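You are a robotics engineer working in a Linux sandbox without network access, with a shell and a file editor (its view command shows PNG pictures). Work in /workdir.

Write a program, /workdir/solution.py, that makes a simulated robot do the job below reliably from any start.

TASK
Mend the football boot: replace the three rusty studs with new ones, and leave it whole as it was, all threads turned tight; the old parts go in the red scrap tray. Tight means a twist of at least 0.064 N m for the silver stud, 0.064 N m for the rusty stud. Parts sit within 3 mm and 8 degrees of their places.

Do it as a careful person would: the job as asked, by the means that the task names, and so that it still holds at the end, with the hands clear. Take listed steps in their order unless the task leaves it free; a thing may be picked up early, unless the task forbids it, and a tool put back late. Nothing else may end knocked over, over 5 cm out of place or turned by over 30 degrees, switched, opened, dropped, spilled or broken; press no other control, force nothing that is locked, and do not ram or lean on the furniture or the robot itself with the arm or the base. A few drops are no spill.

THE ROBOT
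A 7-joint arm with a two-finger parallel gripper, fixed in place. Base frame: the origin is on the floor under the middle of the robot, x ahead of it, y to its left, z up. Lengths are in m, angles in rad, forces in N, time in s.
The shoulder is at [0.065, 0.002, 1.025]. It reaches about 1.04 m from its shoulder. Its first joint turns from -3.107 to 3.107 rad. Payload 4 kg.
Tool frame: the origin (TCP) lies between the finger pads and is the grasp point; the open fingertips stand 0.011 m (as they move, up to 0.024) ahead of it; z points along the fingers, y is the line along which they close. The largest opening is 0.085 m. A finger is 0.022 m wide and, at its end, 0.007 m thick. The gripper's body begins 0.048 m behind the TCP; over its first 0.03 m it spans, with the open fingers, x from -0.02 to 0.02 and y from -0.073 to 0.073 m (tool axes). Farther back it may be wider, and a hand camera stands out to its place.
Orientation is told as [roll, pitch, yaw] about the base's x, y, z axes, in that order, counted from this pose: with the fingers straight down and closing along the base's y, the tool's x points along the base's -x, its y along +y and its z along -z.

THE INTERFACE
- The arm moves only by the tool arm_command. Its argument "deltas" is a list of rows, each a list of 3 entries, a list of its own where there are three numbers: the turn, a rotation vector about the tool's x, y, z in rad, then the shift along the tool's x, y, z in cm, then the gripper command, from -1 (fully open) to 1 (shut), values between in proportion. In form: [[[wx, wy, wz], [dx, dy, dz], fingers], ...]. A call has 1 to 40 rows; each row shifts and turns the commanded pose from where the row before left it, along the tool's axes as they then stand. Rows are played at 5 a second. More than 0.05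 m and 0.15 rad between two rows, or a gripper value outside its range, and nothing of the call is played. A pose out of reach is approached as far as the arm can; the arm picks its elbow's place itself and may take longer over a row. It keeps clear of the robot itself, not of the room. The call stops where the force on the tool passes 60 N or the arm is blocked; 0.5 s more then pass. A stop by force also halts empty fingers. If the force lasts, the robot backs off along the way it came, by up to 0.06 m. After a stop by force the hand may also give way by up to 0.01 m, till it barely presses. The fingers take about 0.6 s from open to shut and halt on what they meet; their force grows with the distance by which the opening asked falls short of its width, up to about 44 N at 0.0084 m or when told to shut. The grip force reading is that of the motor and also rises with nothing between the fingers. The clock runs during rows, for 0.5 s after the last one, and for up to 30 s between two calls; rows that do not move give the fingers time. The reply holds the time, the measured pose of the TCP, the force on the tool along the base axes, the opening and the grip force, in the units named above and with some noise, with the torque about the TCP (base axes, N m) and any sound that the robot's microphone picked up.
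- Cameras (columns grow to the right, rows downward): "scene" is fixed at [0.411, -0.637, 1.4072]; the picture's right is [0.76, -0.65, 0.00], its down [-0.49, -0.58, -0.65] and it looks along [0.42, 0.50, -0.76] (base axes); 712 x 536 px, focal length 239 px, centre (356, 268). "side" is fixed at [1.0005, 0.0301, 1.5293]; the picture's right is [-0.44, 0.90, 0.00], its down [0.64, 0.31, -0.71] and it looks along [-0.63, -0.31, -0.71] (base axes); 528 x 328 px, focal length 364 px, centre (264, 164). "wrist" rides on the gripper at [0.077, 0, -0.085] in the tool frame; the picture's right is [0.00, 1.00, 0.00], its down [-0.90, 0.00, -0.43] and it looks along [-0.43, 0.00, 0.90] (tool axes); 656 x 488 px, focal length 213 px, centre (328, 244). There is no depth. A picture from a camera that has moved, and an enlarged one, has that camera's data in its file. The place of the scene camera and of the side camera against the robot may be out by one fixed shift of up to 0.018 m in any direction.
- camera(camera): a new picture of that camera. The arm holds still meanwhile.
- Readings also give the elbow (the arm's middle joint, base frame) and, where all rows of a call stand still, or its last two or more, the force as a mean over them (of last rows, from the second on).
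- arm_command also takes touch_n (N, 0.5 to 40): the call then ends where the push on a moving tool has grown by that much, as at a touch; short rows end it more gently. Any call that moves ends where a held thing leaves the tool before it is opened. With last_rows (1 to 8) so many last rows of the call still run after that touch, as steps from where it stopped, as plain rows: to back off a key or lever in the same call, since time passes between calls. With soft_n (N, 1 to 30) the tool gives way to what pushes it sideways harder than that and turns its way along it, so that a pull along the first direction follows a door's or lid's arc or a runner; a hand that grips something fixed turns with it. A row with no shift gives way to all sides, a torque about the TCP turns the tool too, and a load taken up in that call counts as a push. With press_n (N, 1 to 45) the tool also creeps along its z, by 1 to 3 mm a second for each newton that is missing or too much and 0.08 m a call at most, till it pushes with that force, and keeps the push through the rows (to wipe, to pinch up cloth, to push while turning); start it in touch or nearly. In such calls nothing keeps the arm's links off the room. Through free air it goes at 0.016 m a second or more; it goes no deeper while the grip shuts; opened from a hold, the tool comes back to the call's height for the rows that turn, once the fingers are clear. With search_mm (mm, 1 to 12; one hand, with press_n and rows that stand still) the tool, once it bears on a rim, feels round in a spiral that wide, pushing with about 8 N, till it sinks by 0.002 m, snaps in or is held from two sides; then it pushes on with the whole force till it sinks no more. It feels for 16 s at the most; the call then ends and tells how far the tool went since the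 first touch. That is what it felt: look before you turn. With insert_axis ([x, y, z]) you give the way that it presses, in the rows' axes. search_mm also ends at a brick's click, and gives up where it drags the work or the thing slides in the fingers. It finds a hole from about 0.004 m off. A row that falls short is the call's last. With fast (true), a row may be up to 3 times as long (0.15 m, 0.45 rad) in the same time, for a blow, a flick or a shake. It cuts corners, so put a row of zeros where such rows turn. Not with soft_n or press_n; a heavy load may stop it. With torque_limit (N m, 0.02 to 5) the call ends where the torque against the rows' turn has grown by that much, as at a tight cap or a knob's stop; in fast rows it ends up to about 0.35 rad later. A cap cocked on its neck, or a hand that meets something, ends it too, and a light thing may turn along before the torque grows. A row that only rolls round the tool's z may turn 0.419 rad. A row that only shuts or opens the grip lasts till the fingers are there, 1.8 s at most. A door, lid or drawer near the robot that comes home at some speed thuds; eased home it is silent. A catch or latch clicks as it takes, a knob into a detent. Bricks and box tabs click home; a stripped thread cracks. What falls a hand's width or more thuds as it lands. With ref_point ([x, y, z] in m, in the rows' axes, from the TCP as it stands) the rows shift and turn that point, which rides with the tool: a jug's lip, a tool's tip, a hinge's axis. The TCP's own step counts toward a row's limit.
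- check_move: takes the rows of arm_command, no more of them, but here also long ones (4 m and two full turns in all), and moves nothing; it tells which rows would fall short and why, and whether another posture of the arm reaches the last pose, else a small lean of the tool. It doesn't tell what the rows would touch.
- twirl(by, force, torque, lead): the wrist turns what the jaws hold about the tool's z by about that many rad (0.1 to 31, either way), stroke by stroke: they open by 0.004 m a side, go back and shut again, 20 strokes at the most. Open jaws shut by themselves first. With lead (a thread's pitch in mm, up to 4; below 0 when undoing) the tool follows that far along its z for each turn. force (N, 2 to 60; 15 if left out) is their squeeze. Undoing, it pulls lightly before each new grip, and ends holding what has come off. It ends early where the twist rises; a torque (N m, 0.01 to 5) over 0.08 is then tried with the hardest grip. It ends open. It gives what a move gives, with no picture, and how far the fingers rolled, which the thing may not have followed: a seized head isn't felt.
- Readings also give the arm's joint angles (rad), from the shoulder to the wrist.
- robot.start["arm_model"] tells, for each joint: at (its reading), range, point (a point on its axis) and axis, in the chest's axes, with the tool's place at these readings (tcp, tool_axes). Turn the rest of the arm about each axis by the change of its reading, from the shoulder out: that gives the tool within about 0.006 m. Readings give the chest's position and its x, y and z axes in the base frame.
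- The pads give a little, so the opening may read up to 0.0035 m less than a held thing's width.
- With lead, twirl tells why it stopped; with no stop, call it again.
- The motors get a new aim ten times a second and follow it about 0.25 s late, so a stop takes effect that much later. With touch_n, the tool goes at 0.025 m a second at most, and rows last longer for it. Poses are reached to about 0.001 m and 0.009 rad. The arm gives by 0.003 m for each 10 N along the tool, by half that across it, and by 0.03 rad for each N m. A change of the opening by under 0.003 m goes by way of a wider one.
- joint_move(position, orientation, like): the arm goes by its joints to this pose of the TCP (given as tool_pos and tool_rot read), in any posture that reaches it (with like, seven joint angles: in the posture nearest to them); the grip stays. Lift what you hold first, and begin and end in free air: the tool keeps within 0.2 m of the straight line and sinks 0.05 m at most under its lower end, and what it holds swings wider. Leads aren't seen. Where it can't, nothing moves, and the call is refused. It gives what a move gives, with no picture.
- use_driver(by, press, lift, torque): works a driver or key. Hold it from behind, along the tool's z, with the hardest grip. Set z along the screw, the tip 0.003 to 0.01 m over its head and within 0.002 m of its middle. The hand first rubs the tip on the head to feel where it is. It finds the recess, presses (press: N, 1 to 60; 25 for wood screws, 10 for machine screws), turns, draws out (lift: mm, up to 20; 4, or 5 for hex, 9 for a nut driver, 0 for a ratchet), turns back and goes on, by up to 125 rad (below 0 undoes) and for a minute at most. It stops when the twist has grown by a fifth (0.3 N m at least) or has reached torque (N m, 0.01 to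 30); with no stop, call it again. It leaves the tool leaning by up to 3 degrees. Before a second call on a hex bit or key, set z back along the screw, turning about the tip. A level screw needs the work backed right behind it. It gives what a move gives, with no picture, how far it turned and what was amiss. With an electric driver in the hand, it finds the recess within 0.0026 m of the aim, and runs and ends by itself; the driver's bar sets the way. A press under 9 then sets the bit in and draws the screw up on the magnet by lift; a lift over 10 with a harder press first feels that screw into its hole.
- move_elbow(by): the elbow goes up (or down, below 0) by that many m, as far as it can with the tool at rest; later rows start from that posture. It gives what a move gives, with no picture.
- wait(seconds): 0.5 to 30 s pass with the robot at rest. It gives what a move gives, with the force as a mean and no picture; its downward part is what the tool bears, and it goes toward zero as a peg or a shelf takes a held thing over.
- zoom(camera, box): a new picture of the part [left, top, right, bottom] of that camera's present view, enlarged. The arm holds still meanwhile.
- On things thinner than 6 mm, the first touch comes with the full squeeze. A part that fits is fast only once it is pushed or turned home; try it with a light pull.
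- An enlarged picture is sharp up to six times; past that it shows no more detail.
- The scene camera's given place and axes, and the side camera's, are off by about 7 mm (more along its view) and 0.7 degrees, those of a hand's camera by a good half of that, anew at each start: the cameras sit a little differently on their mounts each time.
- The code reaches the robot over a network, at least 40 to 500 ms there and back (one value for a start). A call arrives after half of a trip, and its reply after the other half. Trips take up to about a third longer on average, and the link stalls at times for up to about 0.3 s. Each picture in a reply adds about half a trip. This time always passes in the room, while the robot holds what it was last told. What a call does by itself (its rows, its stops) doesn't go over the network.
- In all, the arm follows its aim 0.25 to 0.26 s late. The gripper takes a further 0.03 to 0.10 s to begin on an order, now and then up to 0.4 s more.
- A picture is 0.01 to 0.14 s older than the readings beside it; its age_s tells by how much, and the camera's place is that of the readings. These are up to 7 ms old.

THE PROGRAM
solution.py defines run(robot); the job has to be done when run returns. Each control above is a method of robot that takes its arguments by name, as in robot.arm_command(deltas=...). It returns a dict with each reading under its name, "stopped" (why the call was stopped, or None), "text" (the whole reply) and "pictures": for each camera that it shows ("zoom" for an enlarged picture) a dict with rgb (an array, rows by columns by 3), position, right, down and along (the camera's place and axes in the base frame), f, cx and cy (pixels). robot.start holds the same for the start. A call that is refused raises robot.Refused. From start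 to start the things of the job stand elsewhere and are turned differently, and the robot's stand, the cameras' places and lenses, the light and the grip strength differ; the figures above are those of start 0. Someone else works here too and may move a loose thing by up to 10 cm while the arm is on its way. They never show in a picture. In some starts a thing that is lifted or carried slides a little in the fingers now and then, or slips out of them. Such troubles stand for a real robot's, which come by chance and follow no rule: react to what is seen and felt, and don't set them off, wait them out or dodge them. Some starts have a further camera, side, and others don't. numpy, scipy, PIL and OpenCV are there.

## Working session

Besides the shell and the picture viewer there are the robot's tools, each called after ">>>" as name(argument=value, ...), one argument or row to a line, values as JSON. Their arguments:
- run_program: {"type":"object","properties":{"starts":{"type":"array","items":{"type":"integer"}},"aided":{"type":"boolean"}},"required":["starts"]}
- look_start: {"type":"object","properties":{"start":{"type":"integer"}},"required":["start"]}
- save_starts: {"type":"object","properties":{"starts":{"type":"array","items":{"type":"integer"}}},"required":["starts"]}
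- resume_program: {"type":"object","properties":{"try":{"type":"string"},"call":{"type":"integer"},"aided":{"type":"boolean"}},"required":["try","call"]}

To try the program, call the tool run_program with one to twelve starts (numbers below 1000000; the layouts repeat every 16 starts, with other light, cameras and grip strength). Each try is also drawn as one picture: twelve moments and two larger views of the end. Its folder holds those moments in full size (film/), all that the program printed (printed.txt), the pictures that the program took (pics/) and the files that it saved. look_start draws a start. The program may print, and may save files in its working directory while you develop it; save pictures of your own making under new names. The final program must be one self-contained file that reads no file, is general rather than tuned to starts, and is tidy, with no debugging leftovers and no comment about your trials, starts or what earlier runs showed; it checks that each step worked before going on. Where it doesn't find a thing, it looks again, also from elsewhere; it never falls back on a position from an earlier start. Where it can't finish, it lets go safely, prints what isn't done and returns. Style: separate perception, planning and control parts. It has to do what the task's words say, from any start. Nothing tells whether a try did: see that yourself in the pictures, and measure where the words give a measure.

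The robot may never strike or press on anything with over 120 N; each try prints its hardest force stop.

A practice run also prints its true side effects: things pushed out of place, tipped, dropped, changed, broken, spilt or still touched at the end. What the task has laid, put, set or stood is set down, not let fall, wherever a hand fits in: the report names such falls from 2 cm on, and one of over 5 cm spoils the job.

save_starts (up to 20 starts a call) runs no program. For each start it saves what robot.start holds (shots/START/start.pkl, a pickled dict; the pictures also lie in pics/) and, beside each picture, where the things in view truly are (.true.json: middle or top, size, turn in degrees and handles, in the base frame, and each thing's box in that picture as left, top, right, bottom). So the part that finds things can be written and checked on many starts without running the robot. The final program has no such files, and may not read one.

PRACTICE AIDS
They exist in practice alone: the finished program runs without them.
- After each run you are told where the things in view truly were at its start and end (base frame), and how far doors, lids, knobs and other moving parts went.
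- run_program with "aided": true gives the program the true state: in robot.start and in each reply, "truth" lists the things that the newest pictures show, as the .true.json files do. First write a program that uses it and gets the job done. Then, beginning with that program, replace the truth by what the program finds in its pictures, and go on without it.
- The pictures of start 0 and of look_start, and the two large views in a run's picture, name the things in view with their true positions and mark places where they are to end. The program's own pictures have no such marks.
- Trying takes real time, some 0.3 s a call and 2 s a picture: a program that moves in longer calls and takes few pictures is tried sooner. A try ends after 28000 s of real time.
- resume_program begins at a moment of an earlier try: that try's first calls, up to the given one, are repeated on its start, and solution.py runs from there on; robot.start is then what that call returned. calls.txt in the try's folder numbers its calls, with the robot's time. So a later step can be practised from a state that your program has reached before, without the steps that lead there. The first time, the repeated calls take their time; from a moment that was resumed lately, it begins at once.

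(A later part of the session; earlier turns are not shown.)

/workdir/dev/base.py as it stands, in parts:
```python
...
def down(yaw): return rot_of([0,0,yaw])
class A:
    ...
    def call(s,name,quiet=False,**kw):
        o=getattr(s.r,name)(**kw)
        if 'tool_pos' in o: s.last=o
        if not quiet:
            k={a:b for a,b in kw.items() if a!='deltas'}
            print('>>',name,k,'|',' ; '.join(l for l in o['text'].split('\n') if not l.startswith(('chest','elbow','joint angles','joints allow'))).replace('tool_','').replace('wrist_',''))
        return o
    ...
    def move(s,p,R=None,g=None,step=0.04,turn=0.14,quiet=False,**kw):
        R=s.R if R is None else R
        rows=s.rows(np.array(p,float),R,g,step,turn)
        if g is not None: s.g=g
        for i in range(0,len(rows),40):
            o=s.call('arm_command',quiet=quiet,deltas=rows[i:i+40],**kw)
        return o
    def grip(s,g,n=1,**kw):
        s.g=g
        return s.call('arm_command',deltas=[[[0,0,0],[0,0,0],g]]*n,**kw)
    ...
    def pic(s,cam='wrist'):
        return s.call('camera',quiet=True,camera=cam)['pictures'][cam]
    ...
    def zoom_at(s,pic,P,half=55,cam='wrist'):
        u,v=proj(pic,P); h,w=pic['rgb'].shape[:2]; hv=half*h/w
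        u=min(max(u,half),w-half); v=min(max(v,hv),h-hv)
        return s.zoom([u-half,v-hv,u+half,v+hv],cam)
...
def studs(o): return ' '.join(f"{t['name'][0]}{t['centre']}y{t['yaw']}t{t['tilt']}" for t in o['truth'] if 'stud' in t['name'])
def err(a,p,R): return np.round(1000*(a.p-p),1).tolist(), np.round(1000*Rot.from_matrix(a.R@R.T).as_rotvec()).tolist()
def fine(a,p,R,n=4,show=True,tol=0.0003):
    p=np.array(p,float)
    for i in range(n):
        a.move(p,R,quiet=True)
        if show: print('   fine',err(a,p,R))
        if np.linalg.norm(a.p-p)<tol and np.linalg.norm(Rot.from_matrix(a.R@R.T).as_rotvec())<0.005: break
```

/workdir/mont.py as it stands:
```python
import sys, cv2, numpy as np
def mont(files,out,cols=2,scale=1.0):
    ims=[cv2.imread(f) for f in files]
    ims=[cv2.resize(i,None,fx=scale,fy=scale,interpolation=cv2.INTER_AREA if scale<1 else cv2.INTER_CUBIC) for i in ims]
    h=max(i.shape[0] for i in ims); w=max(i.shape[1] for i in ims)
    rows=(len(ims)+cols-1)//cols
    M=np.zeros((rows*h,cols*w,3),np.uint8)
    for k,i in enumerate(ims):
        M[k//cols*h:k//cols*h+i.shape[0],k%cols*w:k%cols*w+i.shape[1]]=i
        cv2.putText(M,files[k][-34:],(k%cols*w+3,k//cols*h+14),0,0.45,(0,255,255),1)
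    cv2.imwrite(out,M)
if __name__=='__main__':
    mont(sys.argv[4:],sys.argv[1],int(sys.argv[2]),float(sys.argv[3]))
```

```bash
cd /workdir; D=$(ls -d runs/* | tail -1); echo $D; cut -c1-330 $D/printed.txt | head -70;  python3 mont.py v/a.png 3 0.8 $(ls $D/pics/*zoom.png | tail -6)
```

```text
runs/005_start0
>> arm_command {} | clock: 237.0 ; pos: [0.4787, -0.4296, 0.9502] ; rot: [0.021, 0.0, -0.695] ; force: [-0.1, 0.7, 0.5] ; torque: [0.0, -0.03, -0.02] ; grip_width: 0.0182 ; gripper_force: 44.3
>> arm_command {} | clock: 239.9 ; pos: [0.6914, -0.2335, 0.9502] ; rot: [0.005, -0.003, -0.7] ; force: [0.5, -1.1, 0.4] ; torque: [0.07, -0.02, 0.01] ; grip_width: 0.018 ; gripper_force: 44.2
>> arm_command {} | clock: 241.4 ; pos: [0.6924, -0.2332, 0.8104] ; rot: [-0.002, -0.002, -0.698] ; force: [0.3, 1.0, 1.3] ; torque: [-0.04, -0.04, -0.05] ; grip_width: 0.018 ; gripper_force: 43.5
>> arm_command {'touch_n': 3} | clock: 243.2 ; pos: [0.6929, -0.2329, 0.7941] ; rot: [-0.003, 0.002, -0.698] ; force: [-0.5, 0.3, 0.2] ; torque: [0.02, 0.01, 0.02] ; grip_width: 0.018 ; gripper_force: 44.0 ; stopped in row 6: the force on the tool changed by as much as was asked; the commanded pose now lies on the row's line, as
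>> arm_command {} | clock: 244.3 ; pos: [0.693, -0.2328, 0.7941] ; rot: [-0.001, 0.002, -0.698] ; force: [0.0, 0.0, 0.9] ; mean force: [0.3, 0.11, 0.21] ; torque: [0.0, -0.01, 0.01] ; grip_width: 0.0302 ; gripper_force: 0.1
>> arm_command {} | clock: 246.3 ; pos: [0.6927, -0.2331, 0.9516] ; rot: [0.0, 0.002, -0.698] ; force: [0.2, 0.3, -1.1] ; torque: [0.04, 0.0, -0.02] ; grip_width: 0.0302 ; gripper_force: 0.2
s[0.374, -0.445, 0.766]y108.0t0 s[0.619, -0.475, 0.766]y-112.0t0 s[0.416, -0.664, 0.766]y81.0t0 s[0.472, -0.504, 0.887]y-136.0t0 s[0.578, -0.345, 0.887]y-136.0t0 s[0.606, -0.374, 0.887]y-136.0t0 r[0.693, -0.233, 0.77]y36.0t0 r[0.521, -0.473, 0.887]y-136.0t0 r[0.444, -0.475, 0.887]y-136.0t0
>> arm_command {} | clock: 248.5 ; pos: [0.4774, -0.4273, 0.9489] ; rot: [0.004, 0.002, -0.705] ; force: [0.3, 1.0, 0.5] ; torque: [-0.04, 0.03, 0.01] ; grip_width: 0.0302 ; gripper_force: 0.0
   fine ([-0.1, -0.2, 0.4], [-2.0, 1.0, 2.0])
   fine ([-0.1, -0.2, 0.4], [-2.0, 1.0, 2.0])
   fine ([-0.2, -0.2, -0.9], [-2.0, 1.0, -7.0])
   fine ([0.5, 0.8, 0.2], [-2.0, 1.0, 2.0])
   fine ([-0.3, -0.3, 0.2], [-2.0, 1.0, 2.0])
   fine ([-0.3, -0.2, 0.1], [-2.0, 1.0, 2.0])
zero ([-0.3, -0.2, 0.1], [-2.0, 1.0, 2.0])
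zero ([-0.3, -0.2, 0.1], [-2.0, 1.0, 2.0])
zero ([-0.3, -0.2, 0.1], [-2.0, 1.0, 2.0])
x .3 ([-0.3, -0.2, 0.1], [-2.0, 1.0, 2.0])
x .3 ([-0.3, -0.2, 0.1], [-2.0, 1.0, 2.0])
x .3 ([-0.9, 0.0, -0.1], [-2.0, 1.0, 2.0])
x .3 ([-0.6, 0.1, -0.2], [-2.0, 1.0, 2.0])
x .3 ([-1.2, 1.0, -0.2], [-2.0, 1.0, 2.0])
x .3 ([-1.2, 1.0, -0.1], [-2.0, 1.0, 2.0])
y .3 ([-1.2, 1.0, -0.2], [-2.0, 1.0, 2.0])
y .3 ([-0.7, 1.8, -0.1], [-2.0, 1.0, 2.0])
y .3 ([-0.7, 1.7, 0.0], [-2.0, 1.0, 2.0])
y .3 ([-0.7, 1.7, 0.0], [-2.0, 1.0, 2.0])
y .3 ([0.2, 2.5, -0.2], [-2.0, 1.0, 2.0])
y .3 ([0.1, 2.4, -0.1], [-2.0, 1.0, 2.0])
   fine ([-0.1, 0.2, -0.3], [5.0, -5.0, 2.0])
   fine ([0.3, -0.6, -0.3], [-2.0, 1.0, -7.0])
   fine ([-0.5, 0.1, -0.1], [-2.0, 1.0, 2.0])
   fine ([-0.5, 0.2, -0.2], [-2.0, 1.0, 2.0])
   fine ([0.4, -0.6, 1.0], [5.0, -5.0, 2.0])
   fine ([0.3, 1.0, -0.1], [-2.0, 1.0, -7.0])
>> arm_command {} | clock: 273.7 ; pos: [0.4777, -0.4282, 0.9706] ; rot: [0.0, 0.002, -0.698] ; force: [-0.1, 0.5, -0.9] ; torque: [0.0, 0.0, 0.01] ; grip_width: 0.0302 ; gripper_force: 0.1
>> arm_command {} | clock: 274.9 ; pos: [0.3748, -0.4449, 0.9694] ; rot: [0.0, -0.003, -0.784] ; force: [0.5, 0.1, -0.4] ; torque: [0.01, 0.03, -0.04] ; grip_width: 0.0302 ; gripper_force: 0.0
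>> arm_command {} | clock: 275.8 ; pos: [0.3742, -0.4455, 0.9683] ; rot: [-0.002, -0.002, -0.787] ; force: [-0.9, -0.1, 0.0] ; mean force: [0.06, -0.03, 0.1] ; torque: [0.0, 0.0, 0.01] ; grip_width: 0.0341 ; gripper_force: 0.0
   fine ([0.5, -0.7, 0.3], [-1.0, 1.0, 6.0])
   fine ([-0.3, 0.1, 0.5], [-1.0, 1.0, -2.0])
   fine ([-0.3, -0.1, 0.7], [6.0, -6.0, -2.0])
   fine ([0.0, 0.1, -0.9], [-1.0, 1.0, -2.0])
   fine ([1.0, 0.7, 0.2], [-3.0, -0.0, 7.0])
   fine ([0.0, -0.3, 0.3], [-3.0, 0.0, -2.0])
   fine ([-0.7, 0.0, -0.5], [-3.0, 0.0, -2.0])
   fine ([0.2, -0.4, 0.1], [10.0, -0.0, -2.0])
>> arm_command {} | clock: 285.5 ; pos: [0.3741, -0.4454, 0.7871] ; rot: [0.007, 0.007, -0.787] ; force: [1.0, 0.0, -0.1] ; mean force: [-0.01, -0.06, 0.16] ; torque: [-0.03, -0.01, 0.02] ; grip_width: 0.0186 ; gripper_force: 44.0
s[0.374, -0.445, 0.766]y108.0t1 s[0.619, -0.475, 0.766]y-112.0t0 s[0.416, -0.664, 0.766]y81.0t0 s[0.472, -0.504, 0.887]y-136.0t0 s[0.578, -0.345, 0.887]y-136.0t0 s[0.606, -0.374, 0.887]y-136.0t0 r[0.693, -0.233, 0.77]y36.0t0 r[0.521, -0.473, 0.887]y-136.0t0 r[0.444, -0.475, 0.887]y-136.0t0
>> arm_command {} | clock: 287.7 ; pos: [0.3744, -0.4446, 0.9696] ; rot: [-0.004, -0.002, -0.787] ; force: [0.0, 0.9, -1.2] ; torque: [0.02, -0.01, 0.0] ; grip_width: 0.0186 ; gripper_force: 44.0
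>> arm_command {} | clock: 289.0 ; pos: [0.4779, -0.4279, 0.9701] ; rot: [-0.002, -0.002, -0.782] ; force: [0.3, 0.1, -1.4] ; torque: [0.03, -0.04, 0.02] ; grip_width: 0.0186 ; gripper_force: 43.7
   fine ([0.0, -0.1, 1.1], [5.0, -5.0, 3.0])
   fine ([0.0, 0.1, 0.1], [-1.0, 1.0, 3.0])
s[0.478, -0.429, 0.901]y108.0t2 s[0.619, -0.475, 0.766]y-112.0t0 s[0.416, -0.664, 0.766]y81.0t0 s[0.472, -0.504, 0.887]y-136.0t0 s[0.578, -0.345, 0.887]y-136.0t0 s[0.606, -0.374, 0.887]y-136.0t0 r[0.693, -0.233, 0.77]y36.0t0 r[0.521, -0.473, 0.887]y-136.0t0 r[0.444, -0.475, 0.887]y-136.0t0
```

View /workdir/v/a.png

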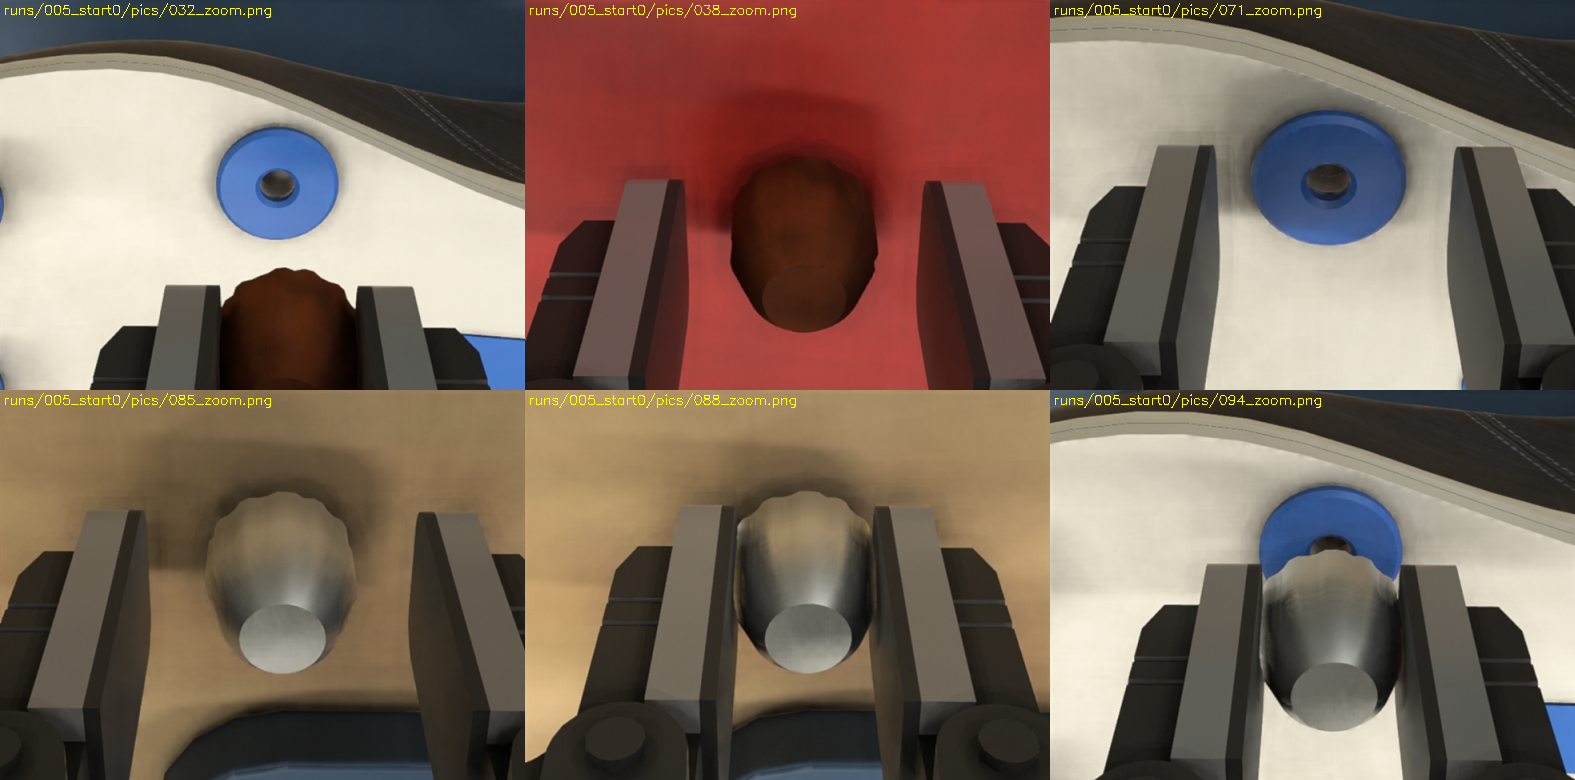

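```bash
cd /workdir; grep -o 'stopped in row.*' runs/005_start0/printed.txt; cat > dev/e4.py <<'E'
def run(robot):
    a=A(robot); a.g=1
    P=np.array([0.478,-0.429,0.887]); R=a.R
    a.call('arm_command',deltas=[[[0,0,0],[0,0,0.1],1]]*14,touch_n=3)
    a.call('wait',seconds=0.5)
    print(studs(a.last)[:40])
    p=a.pic(); a.zoom_at(p,P)
    for i in range(3):
        o=a.call('twirl',by=20,force=15,lead=0.8,torque=0.1)
        p=a.pic(); z=a.zoom_at(p,P); print(studs(a.last))
        if o['stopped']: break
E
cat dev/base.py dev/e4.py > solution.py
```

```text
stopped in row 6: the force on the tool changed by as much as was asked; the commanded pose now lies on the row's line, as far along as the tool got
```

>>> resume_program(
  try="005_start0",
  call=62,
  aided=true,
)

```text
start 0: the program ran to its end; ended at 279 s after 7 calls; force stops 0; side effects: boot is still touched; picture: runs/006_start0/film.png
truly, at the start (base frame, m): silver stud middle [0.374, -0.445, 0.766], turned 108.0 degrees; silver stud middle [0.619, -0.475, 0.766], turned -112.0 degrees; silver stud middle [0.416, -0.664, 0.766], turned 81.0 degrees; silver stud middle [0.474, -0.507, 0.887], turned -135.0 degrees; silver stud middle [0.579, -0.347, 0.887], turned -135.0 degrees; silver stud middle [0.607, -0.375, 0.887], turned -135.0 degrees; rusty stud middle [0.48, -0.432, 0.887], turned -135.0 degrees; rusty stud middle [0.523, -0.475, 0.887], turned -135.0 degrees; rusty stud middle [0.446, -0.479, 0.887], turned -135.0 degrees; scrap tray top [0.693, -0.233, 0.758], turned -135.0 degrees
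truly, at the end (base frame, m): silver stud middle [0.374, -0.445, 0.766], turned 108.0 degrees; silver stud middle [0.619, -0.475, 0.766], turned -112.0 degrees; silver stud middle [0.416, -0.664, 0.766], turned 81.0 degrees; silver stud middle [0.472, -0.504, 0.887], turned -136.0 degrees; silver stud middle [0.578, -0.345, 0.887], turned -136.0 degrees; silver stud middle [0.606, -0.374, 0.887], turned -136.0 degrees; rusty stud middle [0.693, -0.233, 0.77], turned 38.0 degrees; rusty stud middle [0.521, -0.473, 0.887], turned -136.0 degrees; rusty stud middle [0.444, -0.475, 0.887], turned -136.0 degrees; scrap tray top [0.693, -0.234, 0.758], turned -135.0 degrees; football boot middle [0.525, -0.425, 0.817], turned -136.0 degrees; boot kit board middle [0.513, -0.414, 0.752], turned -135.0 degrees; red scrap tray middle [0.693, -0.234, 0.768], turned -135.0 degrees; black heel top piece middle [0.283, -0.788, 0.759], turned -45.0 degrees
>> arm_command {'touch_n': 3} | clock: 274.8 ; pos: [0.4785, -0.428, 0.9049] ; rot: [-0.005, 0.0, -0.702] ; force: [-0.4, 0.8, 1.4] ; torque: [-0.01, -0.03, -0.02] ; grip_width: 0.0002 ; gripper_force: 34.2 ; stopped in row 7: the force on the tool changed by as much as was asked; the commanded pose now lies on the row's line, as far along as the tool got
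>> wait {'seconds': 0.5} | clock: 275.9 ; pos: [0.4786, -0.428, 0.9049] ; rot: [-0.005, 0.0, -0.702] ; force: [0.4, -0.6, -0.5] ; mean force: [-0.1, -0.21, 0.0] ; torque: [0.03, 0.01, -0.02] ; grip_width: 0.0002 ; gripper_force: 34.8
s[0.374, -0.445, 0.766]y108.0t0 s[0.619,
>> twirl {'by': 20, 'force': 15, 'lead': 0.8, 'torque': 0.1} | clock: 278.6 ; pos: [0.4786, -0.428, 0.9049] ; rot: [-0.005, 0.0, -0.702] ; force: [0.1, -0.1, 0.6] ; mean force: [-0.1, 0.03, 0.13] ; torque: [-0.06, -0.01, 0.01] ; grip_width: 0.0002 ; gripper_force: 34.7 ; fingers rolled: 0.0 ; strokes: 0 ; stopped: the jaws are shut, and hold nothing
s[0.374, -0.445, 0.766]y108.0t0 s[0.619, -0.475, 0.766]y-112.0t0 s[0.416, -0.664, 0.766]y81.0t0 s[0.472, -0.504, 0.887]y-136.0t0 s[0.578, -0.345, 0.887]y-136.0t0 s[0.606, -0.374, 0.887]y-136.0t0 r[0.693, -0.233, 0.77]y38.0t0 r[0.521, -0.473, 0.887]y-136.0t0 r[0.444, -0.475, 0.887]y-136.0t0
```

```bash
cd /workdir; D=$(ls -d runs/* | tail -1); echo $D;  python3 mont.py v/a.png 4 0.6 $(ls $D/pics/*zoom.png | tail -4)
```

```text
runs/006_start0
```

View /workdir/v/a.png

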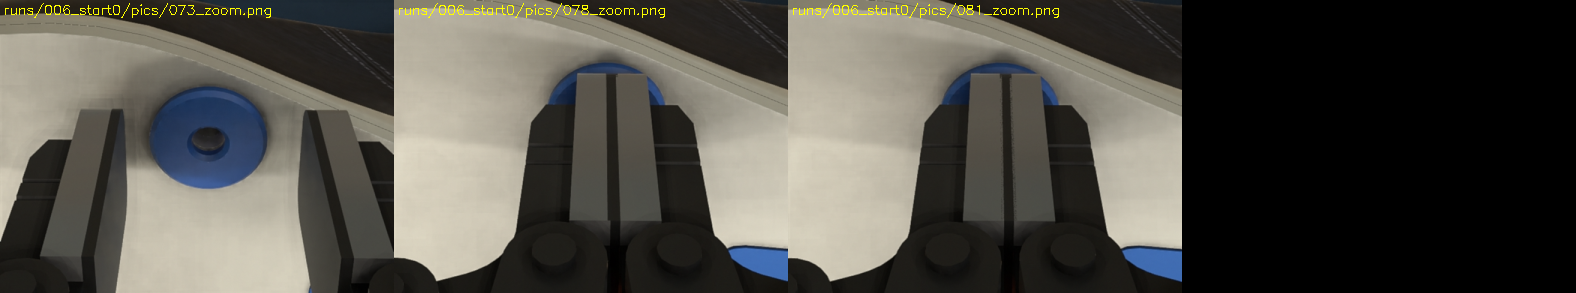

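```bash
cd /workdir; tail -2 runs/005_start0/calls.txt
```

```text
83 291.1 s camera
84 291.3 s zoom
```

>>> resume_program(
  try="005_start0",
  call=84,
  aided=true,
)

```text
start 0: the program ran to its end; ended at 299 s after 7 calls; force stops 0; side effects: none; picture: runs/007_start0/film.png
truly, at the start (base frame, m): silver stud middle [0.374, -0.445, 0.766], turned 108.0 degrees; silver stud middle [0.619, -0.475, 0.766], turned -112.0 degrees; silver stud middle [0.416, -0.664, 0.766], turned 81.0 degrees; silver stud middle [0.474, -0.507, 0.887], turned -135.0 degrees; silver stud middle [0.579, -0.347, 0.887], turned -135.0 degrees; silver stud middle [0.607, -0.375, 0.887], turned -135.0 degrees; rusty stud middle [0.48, -0.432, 0.887], turned -135.0 degrees; rusty stud middle [0.523, -0.475, 0.887], turned -135.0 degrees; rusty stud middle [0.446, -0.479, 0.887], turned -135.0 degrees; scrap tray top [0.693, -0.233, 0.758], turned -135.0 degrees
truly, at the end (base frame, m): silver stud middle [0.367, -0.455, 0.763], turned 148.0 degrees; silver stud middle [0.619, -0.475, 0.766], turned -112.0 degrees; silver stud middle [0.416, -0.664, 0.766], turned 81.0 degrees; silver stud middle [0.472, -0.504, 0.887], turned -136.0 degrees; silver stud middle [0.578, -0.345, 0.887], turned -136.0 degrees; silver stud middle [0.606, -0.374, 0.887], turned -136.0 degrees; rusty stud middle [0.693, -0.233, 0.77], turned 38.0 degrees; rusty stud middle [0.521, -0.473, 0.887], turned -136.0 degrees; rusty stud middle [0.444, -0.475, 0.887], turned -136.0 degrees; scrap tray top [0.693, -0.234, 0.758], turned -135.0 degrees; football boot middle [0.525, -0.425, 0.817], turned -136.0 degrees; boot kit board middle [0.513, -0.414, 0.752], turned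 -135.0 degrees; black heel top piece middle [0.283, -0.788, 0.759], turned -45.0 degrees; red scrap tray middle [0.693, -0.234, 0.768], turned -135.0 degrees; left-foot cork filler middle [0.358, -0.863, 0.757], turned -45.0 degrees
>> arm_command {'touch_n': 3} | clock: 294.7 ; pos: [0.3747, -0.4452, 0.9041] ; rot: [-0.005, -0.002, -0.791] ; force: [-0.1, 0.8, 0.9] ; torque: [-0.01, -0.03, -0.02] ; grip_width: 0.0 ; gripper_force: 35.2
>> wait {'seconds': 0.5} | clock: 295.9 ; pos: [0.3747, -0.4451, 0.9043] ; rot: [-0.005, -0.002, -0.791] ; force: [0.1, 0.4, -0.6] ; mean force: [-0.19, -0.02, -0.21] ; torque: [-0.02, 0.03, 0.01] ; grip_width: 0.0 ; gripper_force: 34.4
s[0.367, -0.455, 0.763]y148.0t90 s[0.619
>> twirl {'by': 20, 'force': 15, 'lead': 0.8, 'torque': 0.1} | clock: 298.6 ; pos: [0.3747, -0.4451, 0.9043] ; rot: [-0.005, -0.002, -0.791] ; force: [0.5, 0.1, -0.1] ; mean force: [0.15, -0.1, 0.03] ; torque: [0.02, -0.06, -0.01] ; grip_width: 0.0 ; gripper_force: 34.9 ; fingers rolled: 0.0 ; strokes: 0 ; stopped: the jaws are shut, and hold nothing
s[0.367, -0.455, 0.763]y148.0t90 s[0.619, -0.475, 0.766]y-112.0t0 s[0.416, -0.664, 0.766]y81.0t0 s[0.472, -0.504, 0.887]y-136.0t0 s[0.578, -0.345, 0.887]y-136.0t0 s[0.606, -0.374, 0.887]y-136.0t0 r[0.693, -0.233, 0.77]y38.0t0 r[0.521, -0.473, 0.887]y-136.0t0 r[0.444, -0.475, 0.887]y-136.0t0
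```

```bash
cd /workdir; D=$(ls -d runs/* | tail -1); echo $D;  python3 mont.py v/a.png 4 0.6 $(ls $D/pics/*zoom.png | tail -4)
```

```text
runs/007_start0
```

View /workdir/v/a.png

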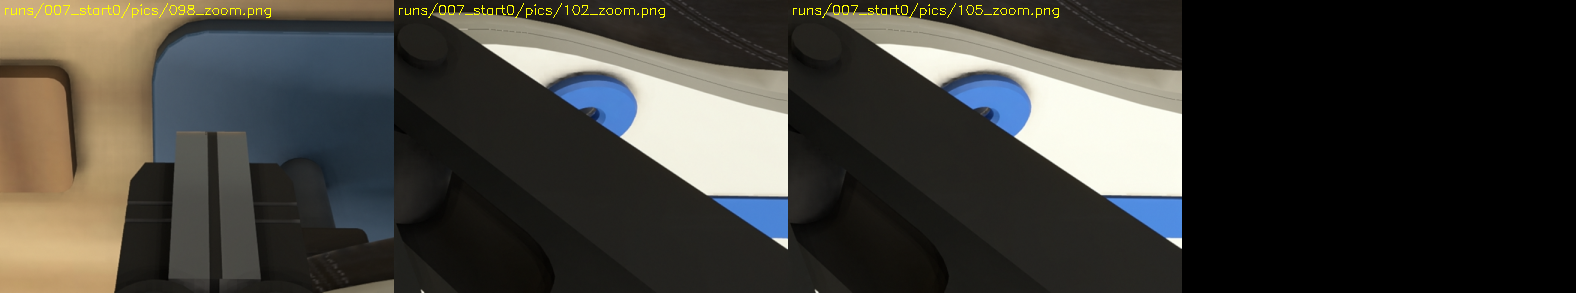

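```bash
cd /workdir; paste <(tail -n +60 runs/005_start0/calls.txt) <(tail -n +60 runs/007_start0/calls.txt) | cut -c1-200; ls runs/007_start0/film runs/007_start0/pics | tr '\n' ' '
```

```text
60 272.1 s arm_command	60 272.1 s arm_command
61 272.2 s camera	61 272.2 s camera
62 272.5 s zoom	62 272.6 s zoom
63 273.7 s arm_command	63 273.9 s arm_command
64 274.9 s arm_command	64 275.4 s arm_command
65 275.8 s arm_command	65 276.3 s arm_command
66 277.5 s arm_command	66 277.9 s arm_command
67 278.4 s arm_command	67 278.7 s arm_command
68 279.2 s arm_command	68 279.5 s arm_command
69 280.1 s arm_command	69 280.4 s arm_command
70 281.1 s arm_command	70 281.3 s arm_command
71 282.0 s arm_command	71 282.2 s arm_command
72 282.9 s arm_command	72 283.0 s arm_command
73 283.7 s arm_command	73 283.9 s arm_command
74 283.9 s camera	74 284.1 s camera
75 284.2 s zoom	75 284.3 s zoom
76 285.5 s arm_command	76 285.5 s arm_command
77 285.7 s camera	77 285.7 s camera
78 285.9 s zoom	78 285.9 s zoom
79 287.7 s arm_command	79 287.9 s arm_command
80 289.0 s arm_command	80 288.8 s arm_command
81 290.0 s arm_command	81 289.8 s arm_command
82 290.9 s arm_command	82 290.7 s arm_command
83 291.1 s camera	83 290.9 s camera
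84 291.3 s zoom	84 291.1 s zoom
	85 294.7 s arm_command
	86 295.9 s wait
	87 296.0 s camera
	88 296.3 s zoom
	89 298.6 s twirl
	90 298.7 s camera
	91 299.0 s zoom
runs/007_start0/film: 00_272s.png 01_272s.png 02_272s.png 03_288s.png 04_288s.png 05_288s.png 06_288s.png 07_288s.png 08_288s.png 09_299s.png 10_299s.png 11_299s.png  runs/007_start0/pics: 098_zoom.json 098_zoom.png 101_wrist.json 101_wrist.png 102_zoom.json 102_zoom.png 104_wrist.json 104_wrist.png 105_zoom.json 105_zoom.png 
```

View /workdir/runs/007_start0/film.png

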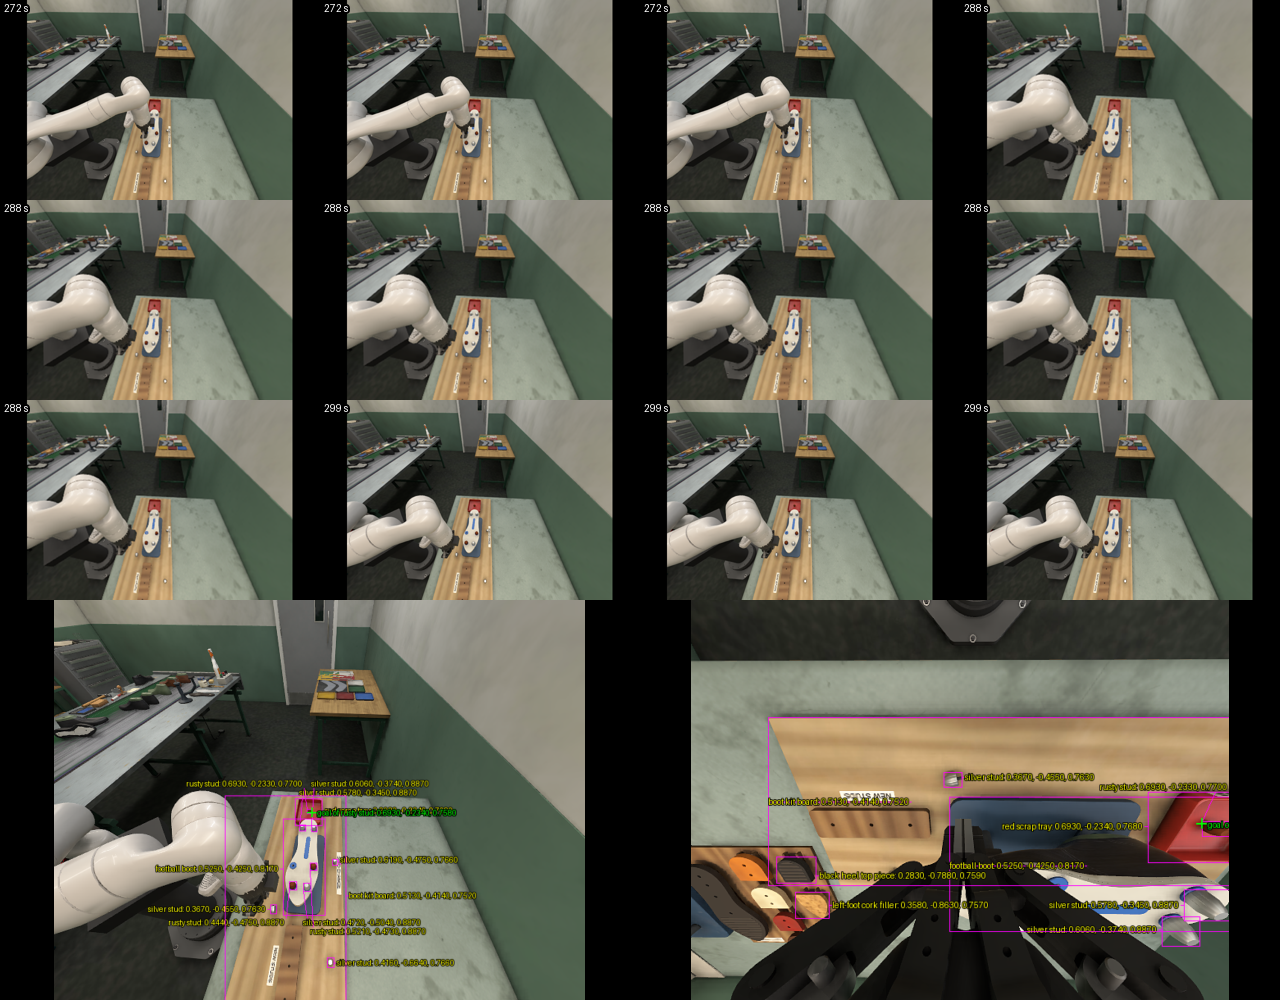

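```bash
cd /workdir; cat > dev/e5.py <<'E'
def run(robot):
    a=A(robot)
    R=down(-0.7); P=np.array([0.48,-0.43,0.96])
    a.move(P,R,quiet=True); a.move(P,R,quiet=True)
    for name,row,n in (('x',[[0,0,0],[0.02,0,0]],16),('y',[[0,0,0],[0,0.02,0]],16),('-y',[[0,0,0],[0,-0.02,0]],12),('z',[[0,0,0],[0,0,0.02]],12),('rx',[[0.002,0,0],[0,0,0]],12)):
        p0,Ra,q0=a.p,a.R,np.array(a.last['joint angles'])
        print(name)
        for i in range(n):
            a.call('arm_command',quiet=True,deltas=[row+[-1]])
            print(np.round(1000*Ra.T@(a.p-p0),1).tolist(),np.round(1000*Rot.from_matrix(Ra.T@a.R).as_rotvec()).astype(int).tolist(),np.round(1000*(np.array(a.last['joint angles'])-q0)).astype(int).tolist())
    a.call('arm_command',deltas=[[[0,0,0.419],[0,0,0],-1]]*4); print(a.last['text'])
    a.call('arm_command',deltas=[[[0,0,-0.419],[0,0,0],-1]]*8); print(a.last['joint angles'])
    a.call('arm_command',deltas=[[[0,0,0.45],[0,0,0],-1]]*8,fast=True); print(a.last['joint angles'])
    c=a.pic(); print(c['position'],a.p,a.R.T@(c['position']-a.p),a.R.T@np.array([c['right'],c['down'],c['along']]).T)
E
cat dev/base.py dev/e5.py > solution.py
```

```text
(no output)
```

>>> run_program(
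  starts=[0],
  aided=true,
)

```text
start 0: the program ran to its end; ended at 76 s after 74 calls; force stops 0; side effects: none; picture: runs/008_start0/film.png
truly, at the start (base frame, m): silver stud middle [0.374, -0.445, 0.766], turned 108.0 degrees; silver stud middle [0.619, -0.475, 0.766], turned -112.0 degrees; silver stud middle [0.416, -0.664, 0.766], turned 81.0 degrees; silver stud middle [0.474, -0.507, 0.887], turned -135.0 degrees; silver stud middle [0.579, -0.347, 0.887], turned -135.0 degrees; silver stud middle [0.607, -0.375, 0.887], turned -135.0 degrees; rusty stud middle [0.48, -0.432, 0.887], turned -135.0 degrees; rusty stud middle [0.523, -0.475, 0.887], turned -135.0 degrees; rusty stud middle [0.446, -0.479, 0.887], turned -135.0 degrees; scrap tray top [0.693, -0.233, 0.758], turned -135.0 degrees
truly, at the end (base frame, m): silver stud middle [0.374, -0.445, 0.766], turned 108.0 degrees; silver stud middle [0.619, -0.475, 0.766], turned -112.0 degrees; silver stud middle [0.416, -0.664, 0.766], turned 81.0 degrees; silver stud middle [0.474, -0.507, 0.887], turned -135.0 degrees; silver stud middle [0.579, -0.347, 0.887], turned -135.0 degrees; silver stud middle [0.607, -0.375, 0.887], turned -135.0 degrees; rusty stud middle [0.48, -0.432, 0.887], turned -135.0 degrees; rusty stud middle [0.523, -0.475, 0.887], turned -135.0 degrees; rusty stud middle [0.446, -0.479, 0.887], turned -135.0 degrees; scrap tray top [0.693, -0.233, 0.758], turned -135.0 degrees; football boot middle [0.527, -0.428, 0.817], turned -135.0 degrees; boot kit board middle [0.513, -0.414, 0.752], turned -135.0 degrees; red scrap tray middle [0.693, -0.233, 0.768], turned -135.0 degrees
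0, 0, 3, 0, -2, 0]
[-0.1, 0.1, 1.2] [0, -2, 0] [0, 0, 0, 3, 0, -2, 0]
[-0.1, 0.1, 1.2] [0, -2, 0] [0, 0, 0, 3, 0, -2, 0]
[0.1, 0.1, 2.2] [0, -2, 0] [-2, -1, 0, 5, 2, -4, -2]
[0.0, 0.2, 2.2] [0, -2, 0] [-2, -1, 0, 5, 2, -4, -2]
[0.1, 0.2, 2.2] [0, -2, 0] [-2, -1, 0, 5, 2, -4, -2]
[0.0, 0.2, 2.2] [0, -2, 0] [-2, -1, 0, 5, 2, -4, -2]
[0.0, 0.2, 2.2] [0, -2, 0] [-2, -1, 0, 5, 2, -4, -2]
rx
[0.1, -0.1, 0.0] [0, 0, 0] [0, 0, 0, 0, 0, 0, 0]
[0.0, 0.0, 0.0] [0, 0, 0] [0, 0, 0, 0, 0, 0, 0]
[0.0, 0.0, 0.0] [0, 0, 0] [0, 0, 0, 0, 0, 0, 0]
[0.1, -0.1, 0.0] [0, 0, 0] [0, 0, 0, 0, 0, 0, 0]
[0.1, 0.1, -0.1] [11, 1, 0] [5, 1, 3, 2, 3, 2, -4]
[0.0, 0.0, -0.1] [9, 0, 0] [5, 1, 3, 2, 3, 2, -4]
[0.0, 0.0, 0.0] [9, 0, 0] [5, 1, 3, 2, 3, 2, -4]
[0.0, 0.0, -0.1] [9, 0, 0] [5, 1, 3, 2, 3, 2, -4]
[-0.1, -0.2, 0.9] [9, 0, 0] [5, 1, 3, 3, 5, 0, -4]
[0.0, -0.1, 1.0] [18, 1, 0] [9, 3, 7, 5, 9, 2, -7]
[-0.1, -0.1, 0.9] [18, 0, 0] [9, 3, 7, 5, 9, 2, -7]
[-0.1, -0.1, 1.0] [18, 1, 0] [9, 3, 7, 5, 9, 2, -7]
>> arm_command {} | clock: 67.2 ; pos: [0.4778, -0.4282, 0.9581] ; rot: [0.0, -0.023, -2.379] ; force: [-0.6, -0.5, 0.2] ; torque: [-0.03, 0.03, -0.01] ; grip_width: 0.0853 ; gripper_force: 0.1
clock: 67.2
tool_pos: [0.4778, -0.4282, 0.9581]
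tool_rot: [0.0, -0.023, -2.379]
wrist_force: [-0.6, -0.5, 0.2]
torque: [-0.03, 0.03, -0.01]
grip_width: 0.0853
gripper_force: 0.1
joint angles: [1.99, -0.862, 2.346, 1.031, 0.599, 1.456, 1.246]
elbow: [0.202, -0.28, 1.303]
joints allow a turn about the tool's z of: [4.538, -1.92]
chest position: [-0.0001, 0.0001, 1.0248]
chest axes: [[1.0, 0.0, 0.0], [0.0, 1.0, 0.0], [0.0, 0.0, 1.0]]
>> arm_command {} | clock: 71.0 ; pos: [0.4776, -0.4289, 0.9579] ; rot: [-0.019, 0.007, -0.244] ; force: [0.1, 0.4, 0.0] ; torque: [0.01, -0.03, -0.01] ; grip_width: 0.0853 ; gripper_force: 0.2 ; out of reach, approached as far as the arm can: row 6 (row 6: joint 7 at its end (1 is at the shoulder); short by 0.0 m and 0.384 rad)
[1.883, -1.283, 1.312, 1.04, 1.461, 1.943, 3.061]
>> arm_command {'fast': True} | clock: 75.3 ; pos: [0.4782, -0.4289, 0.9574] ; rot: [0.021, -0.003, 2.433] ; force: [0.2, -0.9, -0.6] ; torque: [0.01, -0.03, 0.02] ; grip_width: 0.0853 ; gripper_force: 0.1
[1.977, -0.878, 2.302, 1.026, 0.632, 1.47, -0.239]
[ 0.5376 -0.4778  1.0426] [ 0.4782 -0.4289  0.9574] [ 0.07666765  0.00026747 -0.08544361] [[ 1.57104508e-03 -9.02845608e-01 -4.29984334e-01]
 [ 1.00005036e+00  9.93826819e-04  1.43018668e-03]
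 [-9.05497345e-04 -4.29967337e-01  9.02823110e-01]]
```

```bash
cd /workdir; D=$(ls -d runs/* | tail -1); head -42 $D/printed.txt | paste - - 
```

```text
x	[1.2, 0.3, -0.3] [0, 0, 0] [-3, 2, -2, 7, -2, -2, -2]
[1.0, 0.3, -0.4] [0, 0, 0] [-3, 2, -2, 7, -2, 0, -2]	[1.1, 0.2, -0.3] [0, 0, 0] [-3, 2, -2, 7, -2, -2, -2]
[1.1, 0.2, -0.3] [0, 0, 0] [-3, 2, -2, 7, -2, -2, -2]	[1.0, 0.3, -0.3] [0, 0, 0] [-3, 2, -2, 7, -2, -2, -2]
[1.1, 0.2, -0.3] [0, 0, 0] [-3, 2, -2, 7, -2, 0, -2]	[1.0, 0.3, -0.3] [0, 0, 0] [-3, 2, -2, 7, -2, -2, -2]
[1.6, -0.7, 0.0] [2, 0, 0] [-7, 2, -2, 10, -2, -2, -2]	[1.7, -0.6, 0.4] [0, 2, 0] [-7, 2, -2, 10, -2, -2, -2]
[1.7, -0.6, 0.3] [0, 0, 0] [-7, 2, -2, 10, -2, -2, -2]	[1.7, -0.6, 0.3] [0, 0, 0] [-7, 2, -2, 10, -2, -2, -2]
[2.6, -0.6, -0.1] [0, 0, 0] [-8, 3, -3, 16, -4, -3, -5]	[2.5, -0.6, 0.0] [0, 0, 0] [-8, 3, -3, 16, -4, -3, -5]
[2.5, -0.6, 0.0] [0, 2, 0] [-8, 3, -3, 16, -4, -3, -5]	[2.5, -0.6, 0.0] [0, 0, 0] [-8, 3, -3, 16, -4, -3, -5]
[3.7, -0.6, 0.3] [0, 0, 0] [-12, 3, -3, 21, -4, -5, -7]	y
[0.0, 0.0, -0.1] [0, 0, 0] [0, 0, 0, 0, 0, 0, 0]	[0.0, 0.0, 0.0] [0, 0, 0] [0, 0, 0, 0, 0, 0, 0]
[-0.1, 1.0, -0.1] [0, 2, -2] [2, 0, 0, 0, 0, 0, -2]	[-0.1, 0.8, -0.2] [0, 0, 0] [2, 2, 0, 0, 0, 0, -2]
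[-0.1, 0.8, -0.1] [0, 0, 0] [2, 0, 0, 0, 0, 0, -2]	[-0.1, 0.8, -0.1] [0, 0, 0] [2, 2, 0, 0, 0, 0, -2]
[-0.1, 0.8, -0.1] [0, 0, 0] [2, 2, 0, 0, 0, 0, -2]	[0.0, 2.1, 0.0] [0, 2, -2] [4, 2, 0, 1, 0, 0, -5]
[0.0, 1.9, -0.1] [0, 0, 0] [4, 2, 0, 1, 0, 0, -5]	[-0.0, 1.8, 0.0] [0, 0, 0] [4, 2, 0, 1, 0, 0, -5]
[0.0, 1.9, 0.0] [0, 0, 0] [4, 2, 0, 1, 0, 0, -5]	[0.0, 2.8, -0.1] [0, 2, 0] [5, 2, 0, 1, 0, 0, -7]
[-0.0, 2.8, -0.2] [0, 0, 0] [5, 2, 0, 1, 0, 0, -7]	[0.1, 2.7, -0.1] [0, 0, 0] [5, 2, 0, 1, 0, 0, -7]
[0.1, 2.7, -0.2] [0, 0, 0] [5, 2, 0, 1, 0, 0, -7]	[0.1, 2.7, -0.2] [0, 0, 0] [5, 2, 0, 1, 0, 0, -7]
-y	[0.0, 0.0, 0.0] [0, 0, 0] [0, 0, 0, 0, 0, 0, 0]
[0.0, 0.0, 0.0] [0, 0, 0] [0, 0, 0, 0, 0, 0, 0]	[0.0, 0.0, 0.0] [0, 0, 0] [0, 0, 0, 0, 0, 0, 0]
[0.0, 0.0, 0.0] [0, 0, 0] [0, 0, 0, 0, 0, 0, 0]	[0.0, 0.0, 0.0] [0, 0, 0] [0, 0, 0, 0, 0, 0, 0]
[0.0, 0.0, 0.0] [0, 0, 0] [0, 0, 0, 0, 0, 0, 0]	[-0.1, -0.9, 0.1] [0, 0, 0] [-1, 0, 0, 0, 0, 0, 2]
```

```bash
cd /workdir; cat > dev/e6.py <<'E'
def new0(a): return [t for t in a.last['truth'] if t['name']=='silver stud'][0]
def run(robot):
    a=A(robot); a.g=1-2*0.03/0.085
    P=np.array([0.478,-0.429,0.887]); S=np.array([0.374,-0.445,0.766])
    a.move(np.r_[P[:2],0.95],quiet=True)
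    R=down(-0.785)
    a.move(np.r_[S[:2],0.95],R,quiet=True)
    fine(a,np.r_[S[:2],0.82],R,show=False,tol=0.0007)
    fine(a,np.r_[S[:2],0.787],R,show=False,tol=0.0007)
    a.grip(1)
    a.move(np.r_[S[:2],0.95],R)
    a.move(np.r_[P[:2],0.95],R)
    if a.last['grip_width']<0.01: return
    for off in (0.004,0.0025,0.0015,0.0):
        fine(a,np.r_[P[:2],0.918]+[off,0,0],R,show=False,tol=0.0006)
        print('off',off,err(a,np.r_[P[:2],0.918],R))
        a.call('arm_command',deltas=[[[0,0,0],[0,0,0.1],1]]*12,touch_n=3)
        a.call('wait',seconds=0.5)
        p=a.pic(); print(new0(a))
        if off: a.move(a.p+[0,0,0.005],quiet=True)
    a.zoom_at(p,P)
    for i in range(4):
        o=a.call('twirl',by=14,force=15,lead=0.8,torque=0.1)
        p=a.pic(); z=a.zoom_at(p,P); print(new0(a))
        if o['stopped']: break
E
cat dev/base.py dev/e6.py > solution.py
```

```text
(no output)
```

>>> resume_program(
  try="005_start0",
  call=62,
  aided=true,
)

```text
start 0: the program ran to its end; ended at 489 s after 53 calls; force stops 0; side effects: none; picture: runs/009_start0/film.png
truly, at the start (base frame, m): silver stud middle [0.374, -0.445, 0.766], turned 108.0 degrees; silver stud middle [0.619, -0.475, 0.766], turned -112.0 degrees; silver stud middle [0.416, -0.664, 0.766], turned 81.0 degrees; silver stud middle [0.474, -0.507, 0.887], turned -135.0 degrees; silver stud middle [0.579, -0.347, 0.887], turned -135.0 degrees; silver stud middle [0.607, -0.375, 0.887], turned -135.0 degrees; rusty stud middle [0.48, -0.432, 0.887], turned -135.0 degrees; rusty stud middle [0.523, -0.475, 0.887], turned -135.0 degrees; rusty stud middle [0.446, -0.479, 0.887], turned -135.0 degrees; scrap tray top [0.693, -0.233, 0.758], turned -135.0 degrees
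truly, at the end (base frame, m): silver stud middle [0.477, -0.426, 0.887], turned 75.0 degrees; silver stud middle [0.619, -0.475, 0.766], turned -112.0 degrees; silver stud middle [0.416, -0.664, 0.766], turned 81.0 degrees; silver stud middle [0.47, -0.501, 0.887], turned -136.0 degrees; silver stud middle [0.578, -0.344, 0.887], turned -136.0 degrees; silver stud middle [0.606, -0.373, 0.887], turned -136.0 degrees; rusty stud middle [0.693, -0.233, 0.77], turned 38.0 degrees; rusty stud middle [0.519, -0.471, 0.887], turned -136.0 degrees; rusty stud middle [0.442, -0.472, 0.887], turned -136.0 degrees; scrap tray top [0.693, -0.234, 0.758], turned -135.0 degrees; football boot middle [0.524, -0.423, 0.817], turned -136.0 degrees; boot kit board middle [0.513, -0.414, 0.752], turned -135.0 degrees; red scrap tray middle [0.693, -0.234, 0.768], turned -135.0 degrees; black heel top piece middle [0.283, -0.788, 0.759], turned -45.0 degrees
] ; rot: [-0.004, 0.0, -0.78] ; force: [-0.4, 1.0, 0.6] ; mean force: [-1.67, 0.83, -0.06] ; torque: [0.04, 0.02, 0.02] ; grip_width: 0.0182 ; gripper_force: 44.3
{'name': 'silver stud', 'centre': [0.478, -0.429, 0.892], 'size': [0.019, 0.019, 0.024], 'yaw': 116.0, 'tilt': 0, 'foot_top_z': [0.88, 0.904]}
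off 0.0 ([0.3, 0.0, -0.2], [3.0, -0.0, -4.0])
>> arm_command {'touch_n': 3} | clock: 314.1 ; pos: [0.4784, -0.429, 0.9151] ; rot: [0.003, 0.0, -0.789] ; force: [0.3, -0.6, -1.6] ; torque: [0.04, -0.01, 0.03] ; grip_width: 0.0182 ; gripper_force: 43.9 ; stopped in row 5: the force on the tool changed by as much as was asked; the commanded pose now lies on the row's line, as far along as the tool got
>> wait {'seconds': 0.5} | clock: 315.3 ; pos: [0.4784, -0.429, 0.9149] ; rot: [0.003, -0.002, -0.787] ; force: [0.5, -0.5, 0.5] ; mean force: [0.26, -0.07, -0.39] ; torque: [0.03, 0.0, -0.01] ; grip_width: 0.0182 ; gripper_force: 43.5
{'name': 'silver stud', 'centre': [0.478, -0.429, 0.893], 'size': [0.019, 0.019, 0.024], 'yaw': 116.0, 'tilt': 1, 'foot_top_z': [0.881, 0.906]}
>> twirl {'by': 14, 'force': 15, 'lead': 0.8, 'torque': 0.1} | clock: 364.8 ; pos: [0.478, -0.428, 0.9116] ; rot: [-0.005, -0.014, 0.915] ; force: [-0.1, 0.0, -0.2] ; mean force: [0.15, -0.24, -0.05] ; torque: [0.02, -0.03, 0.01] ; grip_width: 0.0278 ; gripper_force: 0.1 ; fingers rolled: 13.998 ; strokes: 5
{'name': 'silver stud', 'centre': [0.478, -0.428, 0.89], 'size': [0.019, 0.019, 0.024], 'yaw': 35.0, 'tilt': 0, 'foot_top_z': [0.878, 0.902]}
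>> twirl {'by': 14, 'force': 15, 'lead': 0.8, 'torque': 0.1} | clock: 434.1 ; pos: [0.4774, -0.4274, 0.9093] ; rot: [-0.021, 0.002, 2.614] ; force: [1.0, -0.1, 0.0] ; mean force: [0.02, -0.02, 0.14] ; torque: [0.01, -0.05, 0.02] ; grip_width: 0.0278 ; gripper_force: 0.1 ; fingers rolled: 13.998 ; strokes: 6
{'name': 'silver stud', 'centre': [0.478, -0.427, 0.888], 'size': [0.019, 0.019, 0.024], 'yaw': -46.0, 'tilt': 0, 'foot_top_z': [0.876, 0.9]}
>> twirl {'by': 14, 'force': 15, 'lead': 0.8, 'torque': 0.1} | clock: 488.2 ; pos: [0.4767, -0.4267, 0.9081] ; rot: [-0.02, 0.0, 2.625] ; force: [-0.5, 0.3, 0.3] ; mean force: [0.16, 0.14, 0.11] ; torque: [0.0, 0.0, -0.01] ; grip_width: 0.0278 ; gripper_force: 0.1 ; fingers rolled: 10.367 ; strokes: 6 ; stopped: the twist at the wrist rose to the torque asked for
{'name': 'silver stud', 'centre': [0.477, -0.426, 0.887], 'size': [0.019, 0.019, 0.024], 'yaw': 75.0, 'tilt': 0, 'foot_top_z': [0.875, 0.899]}
```

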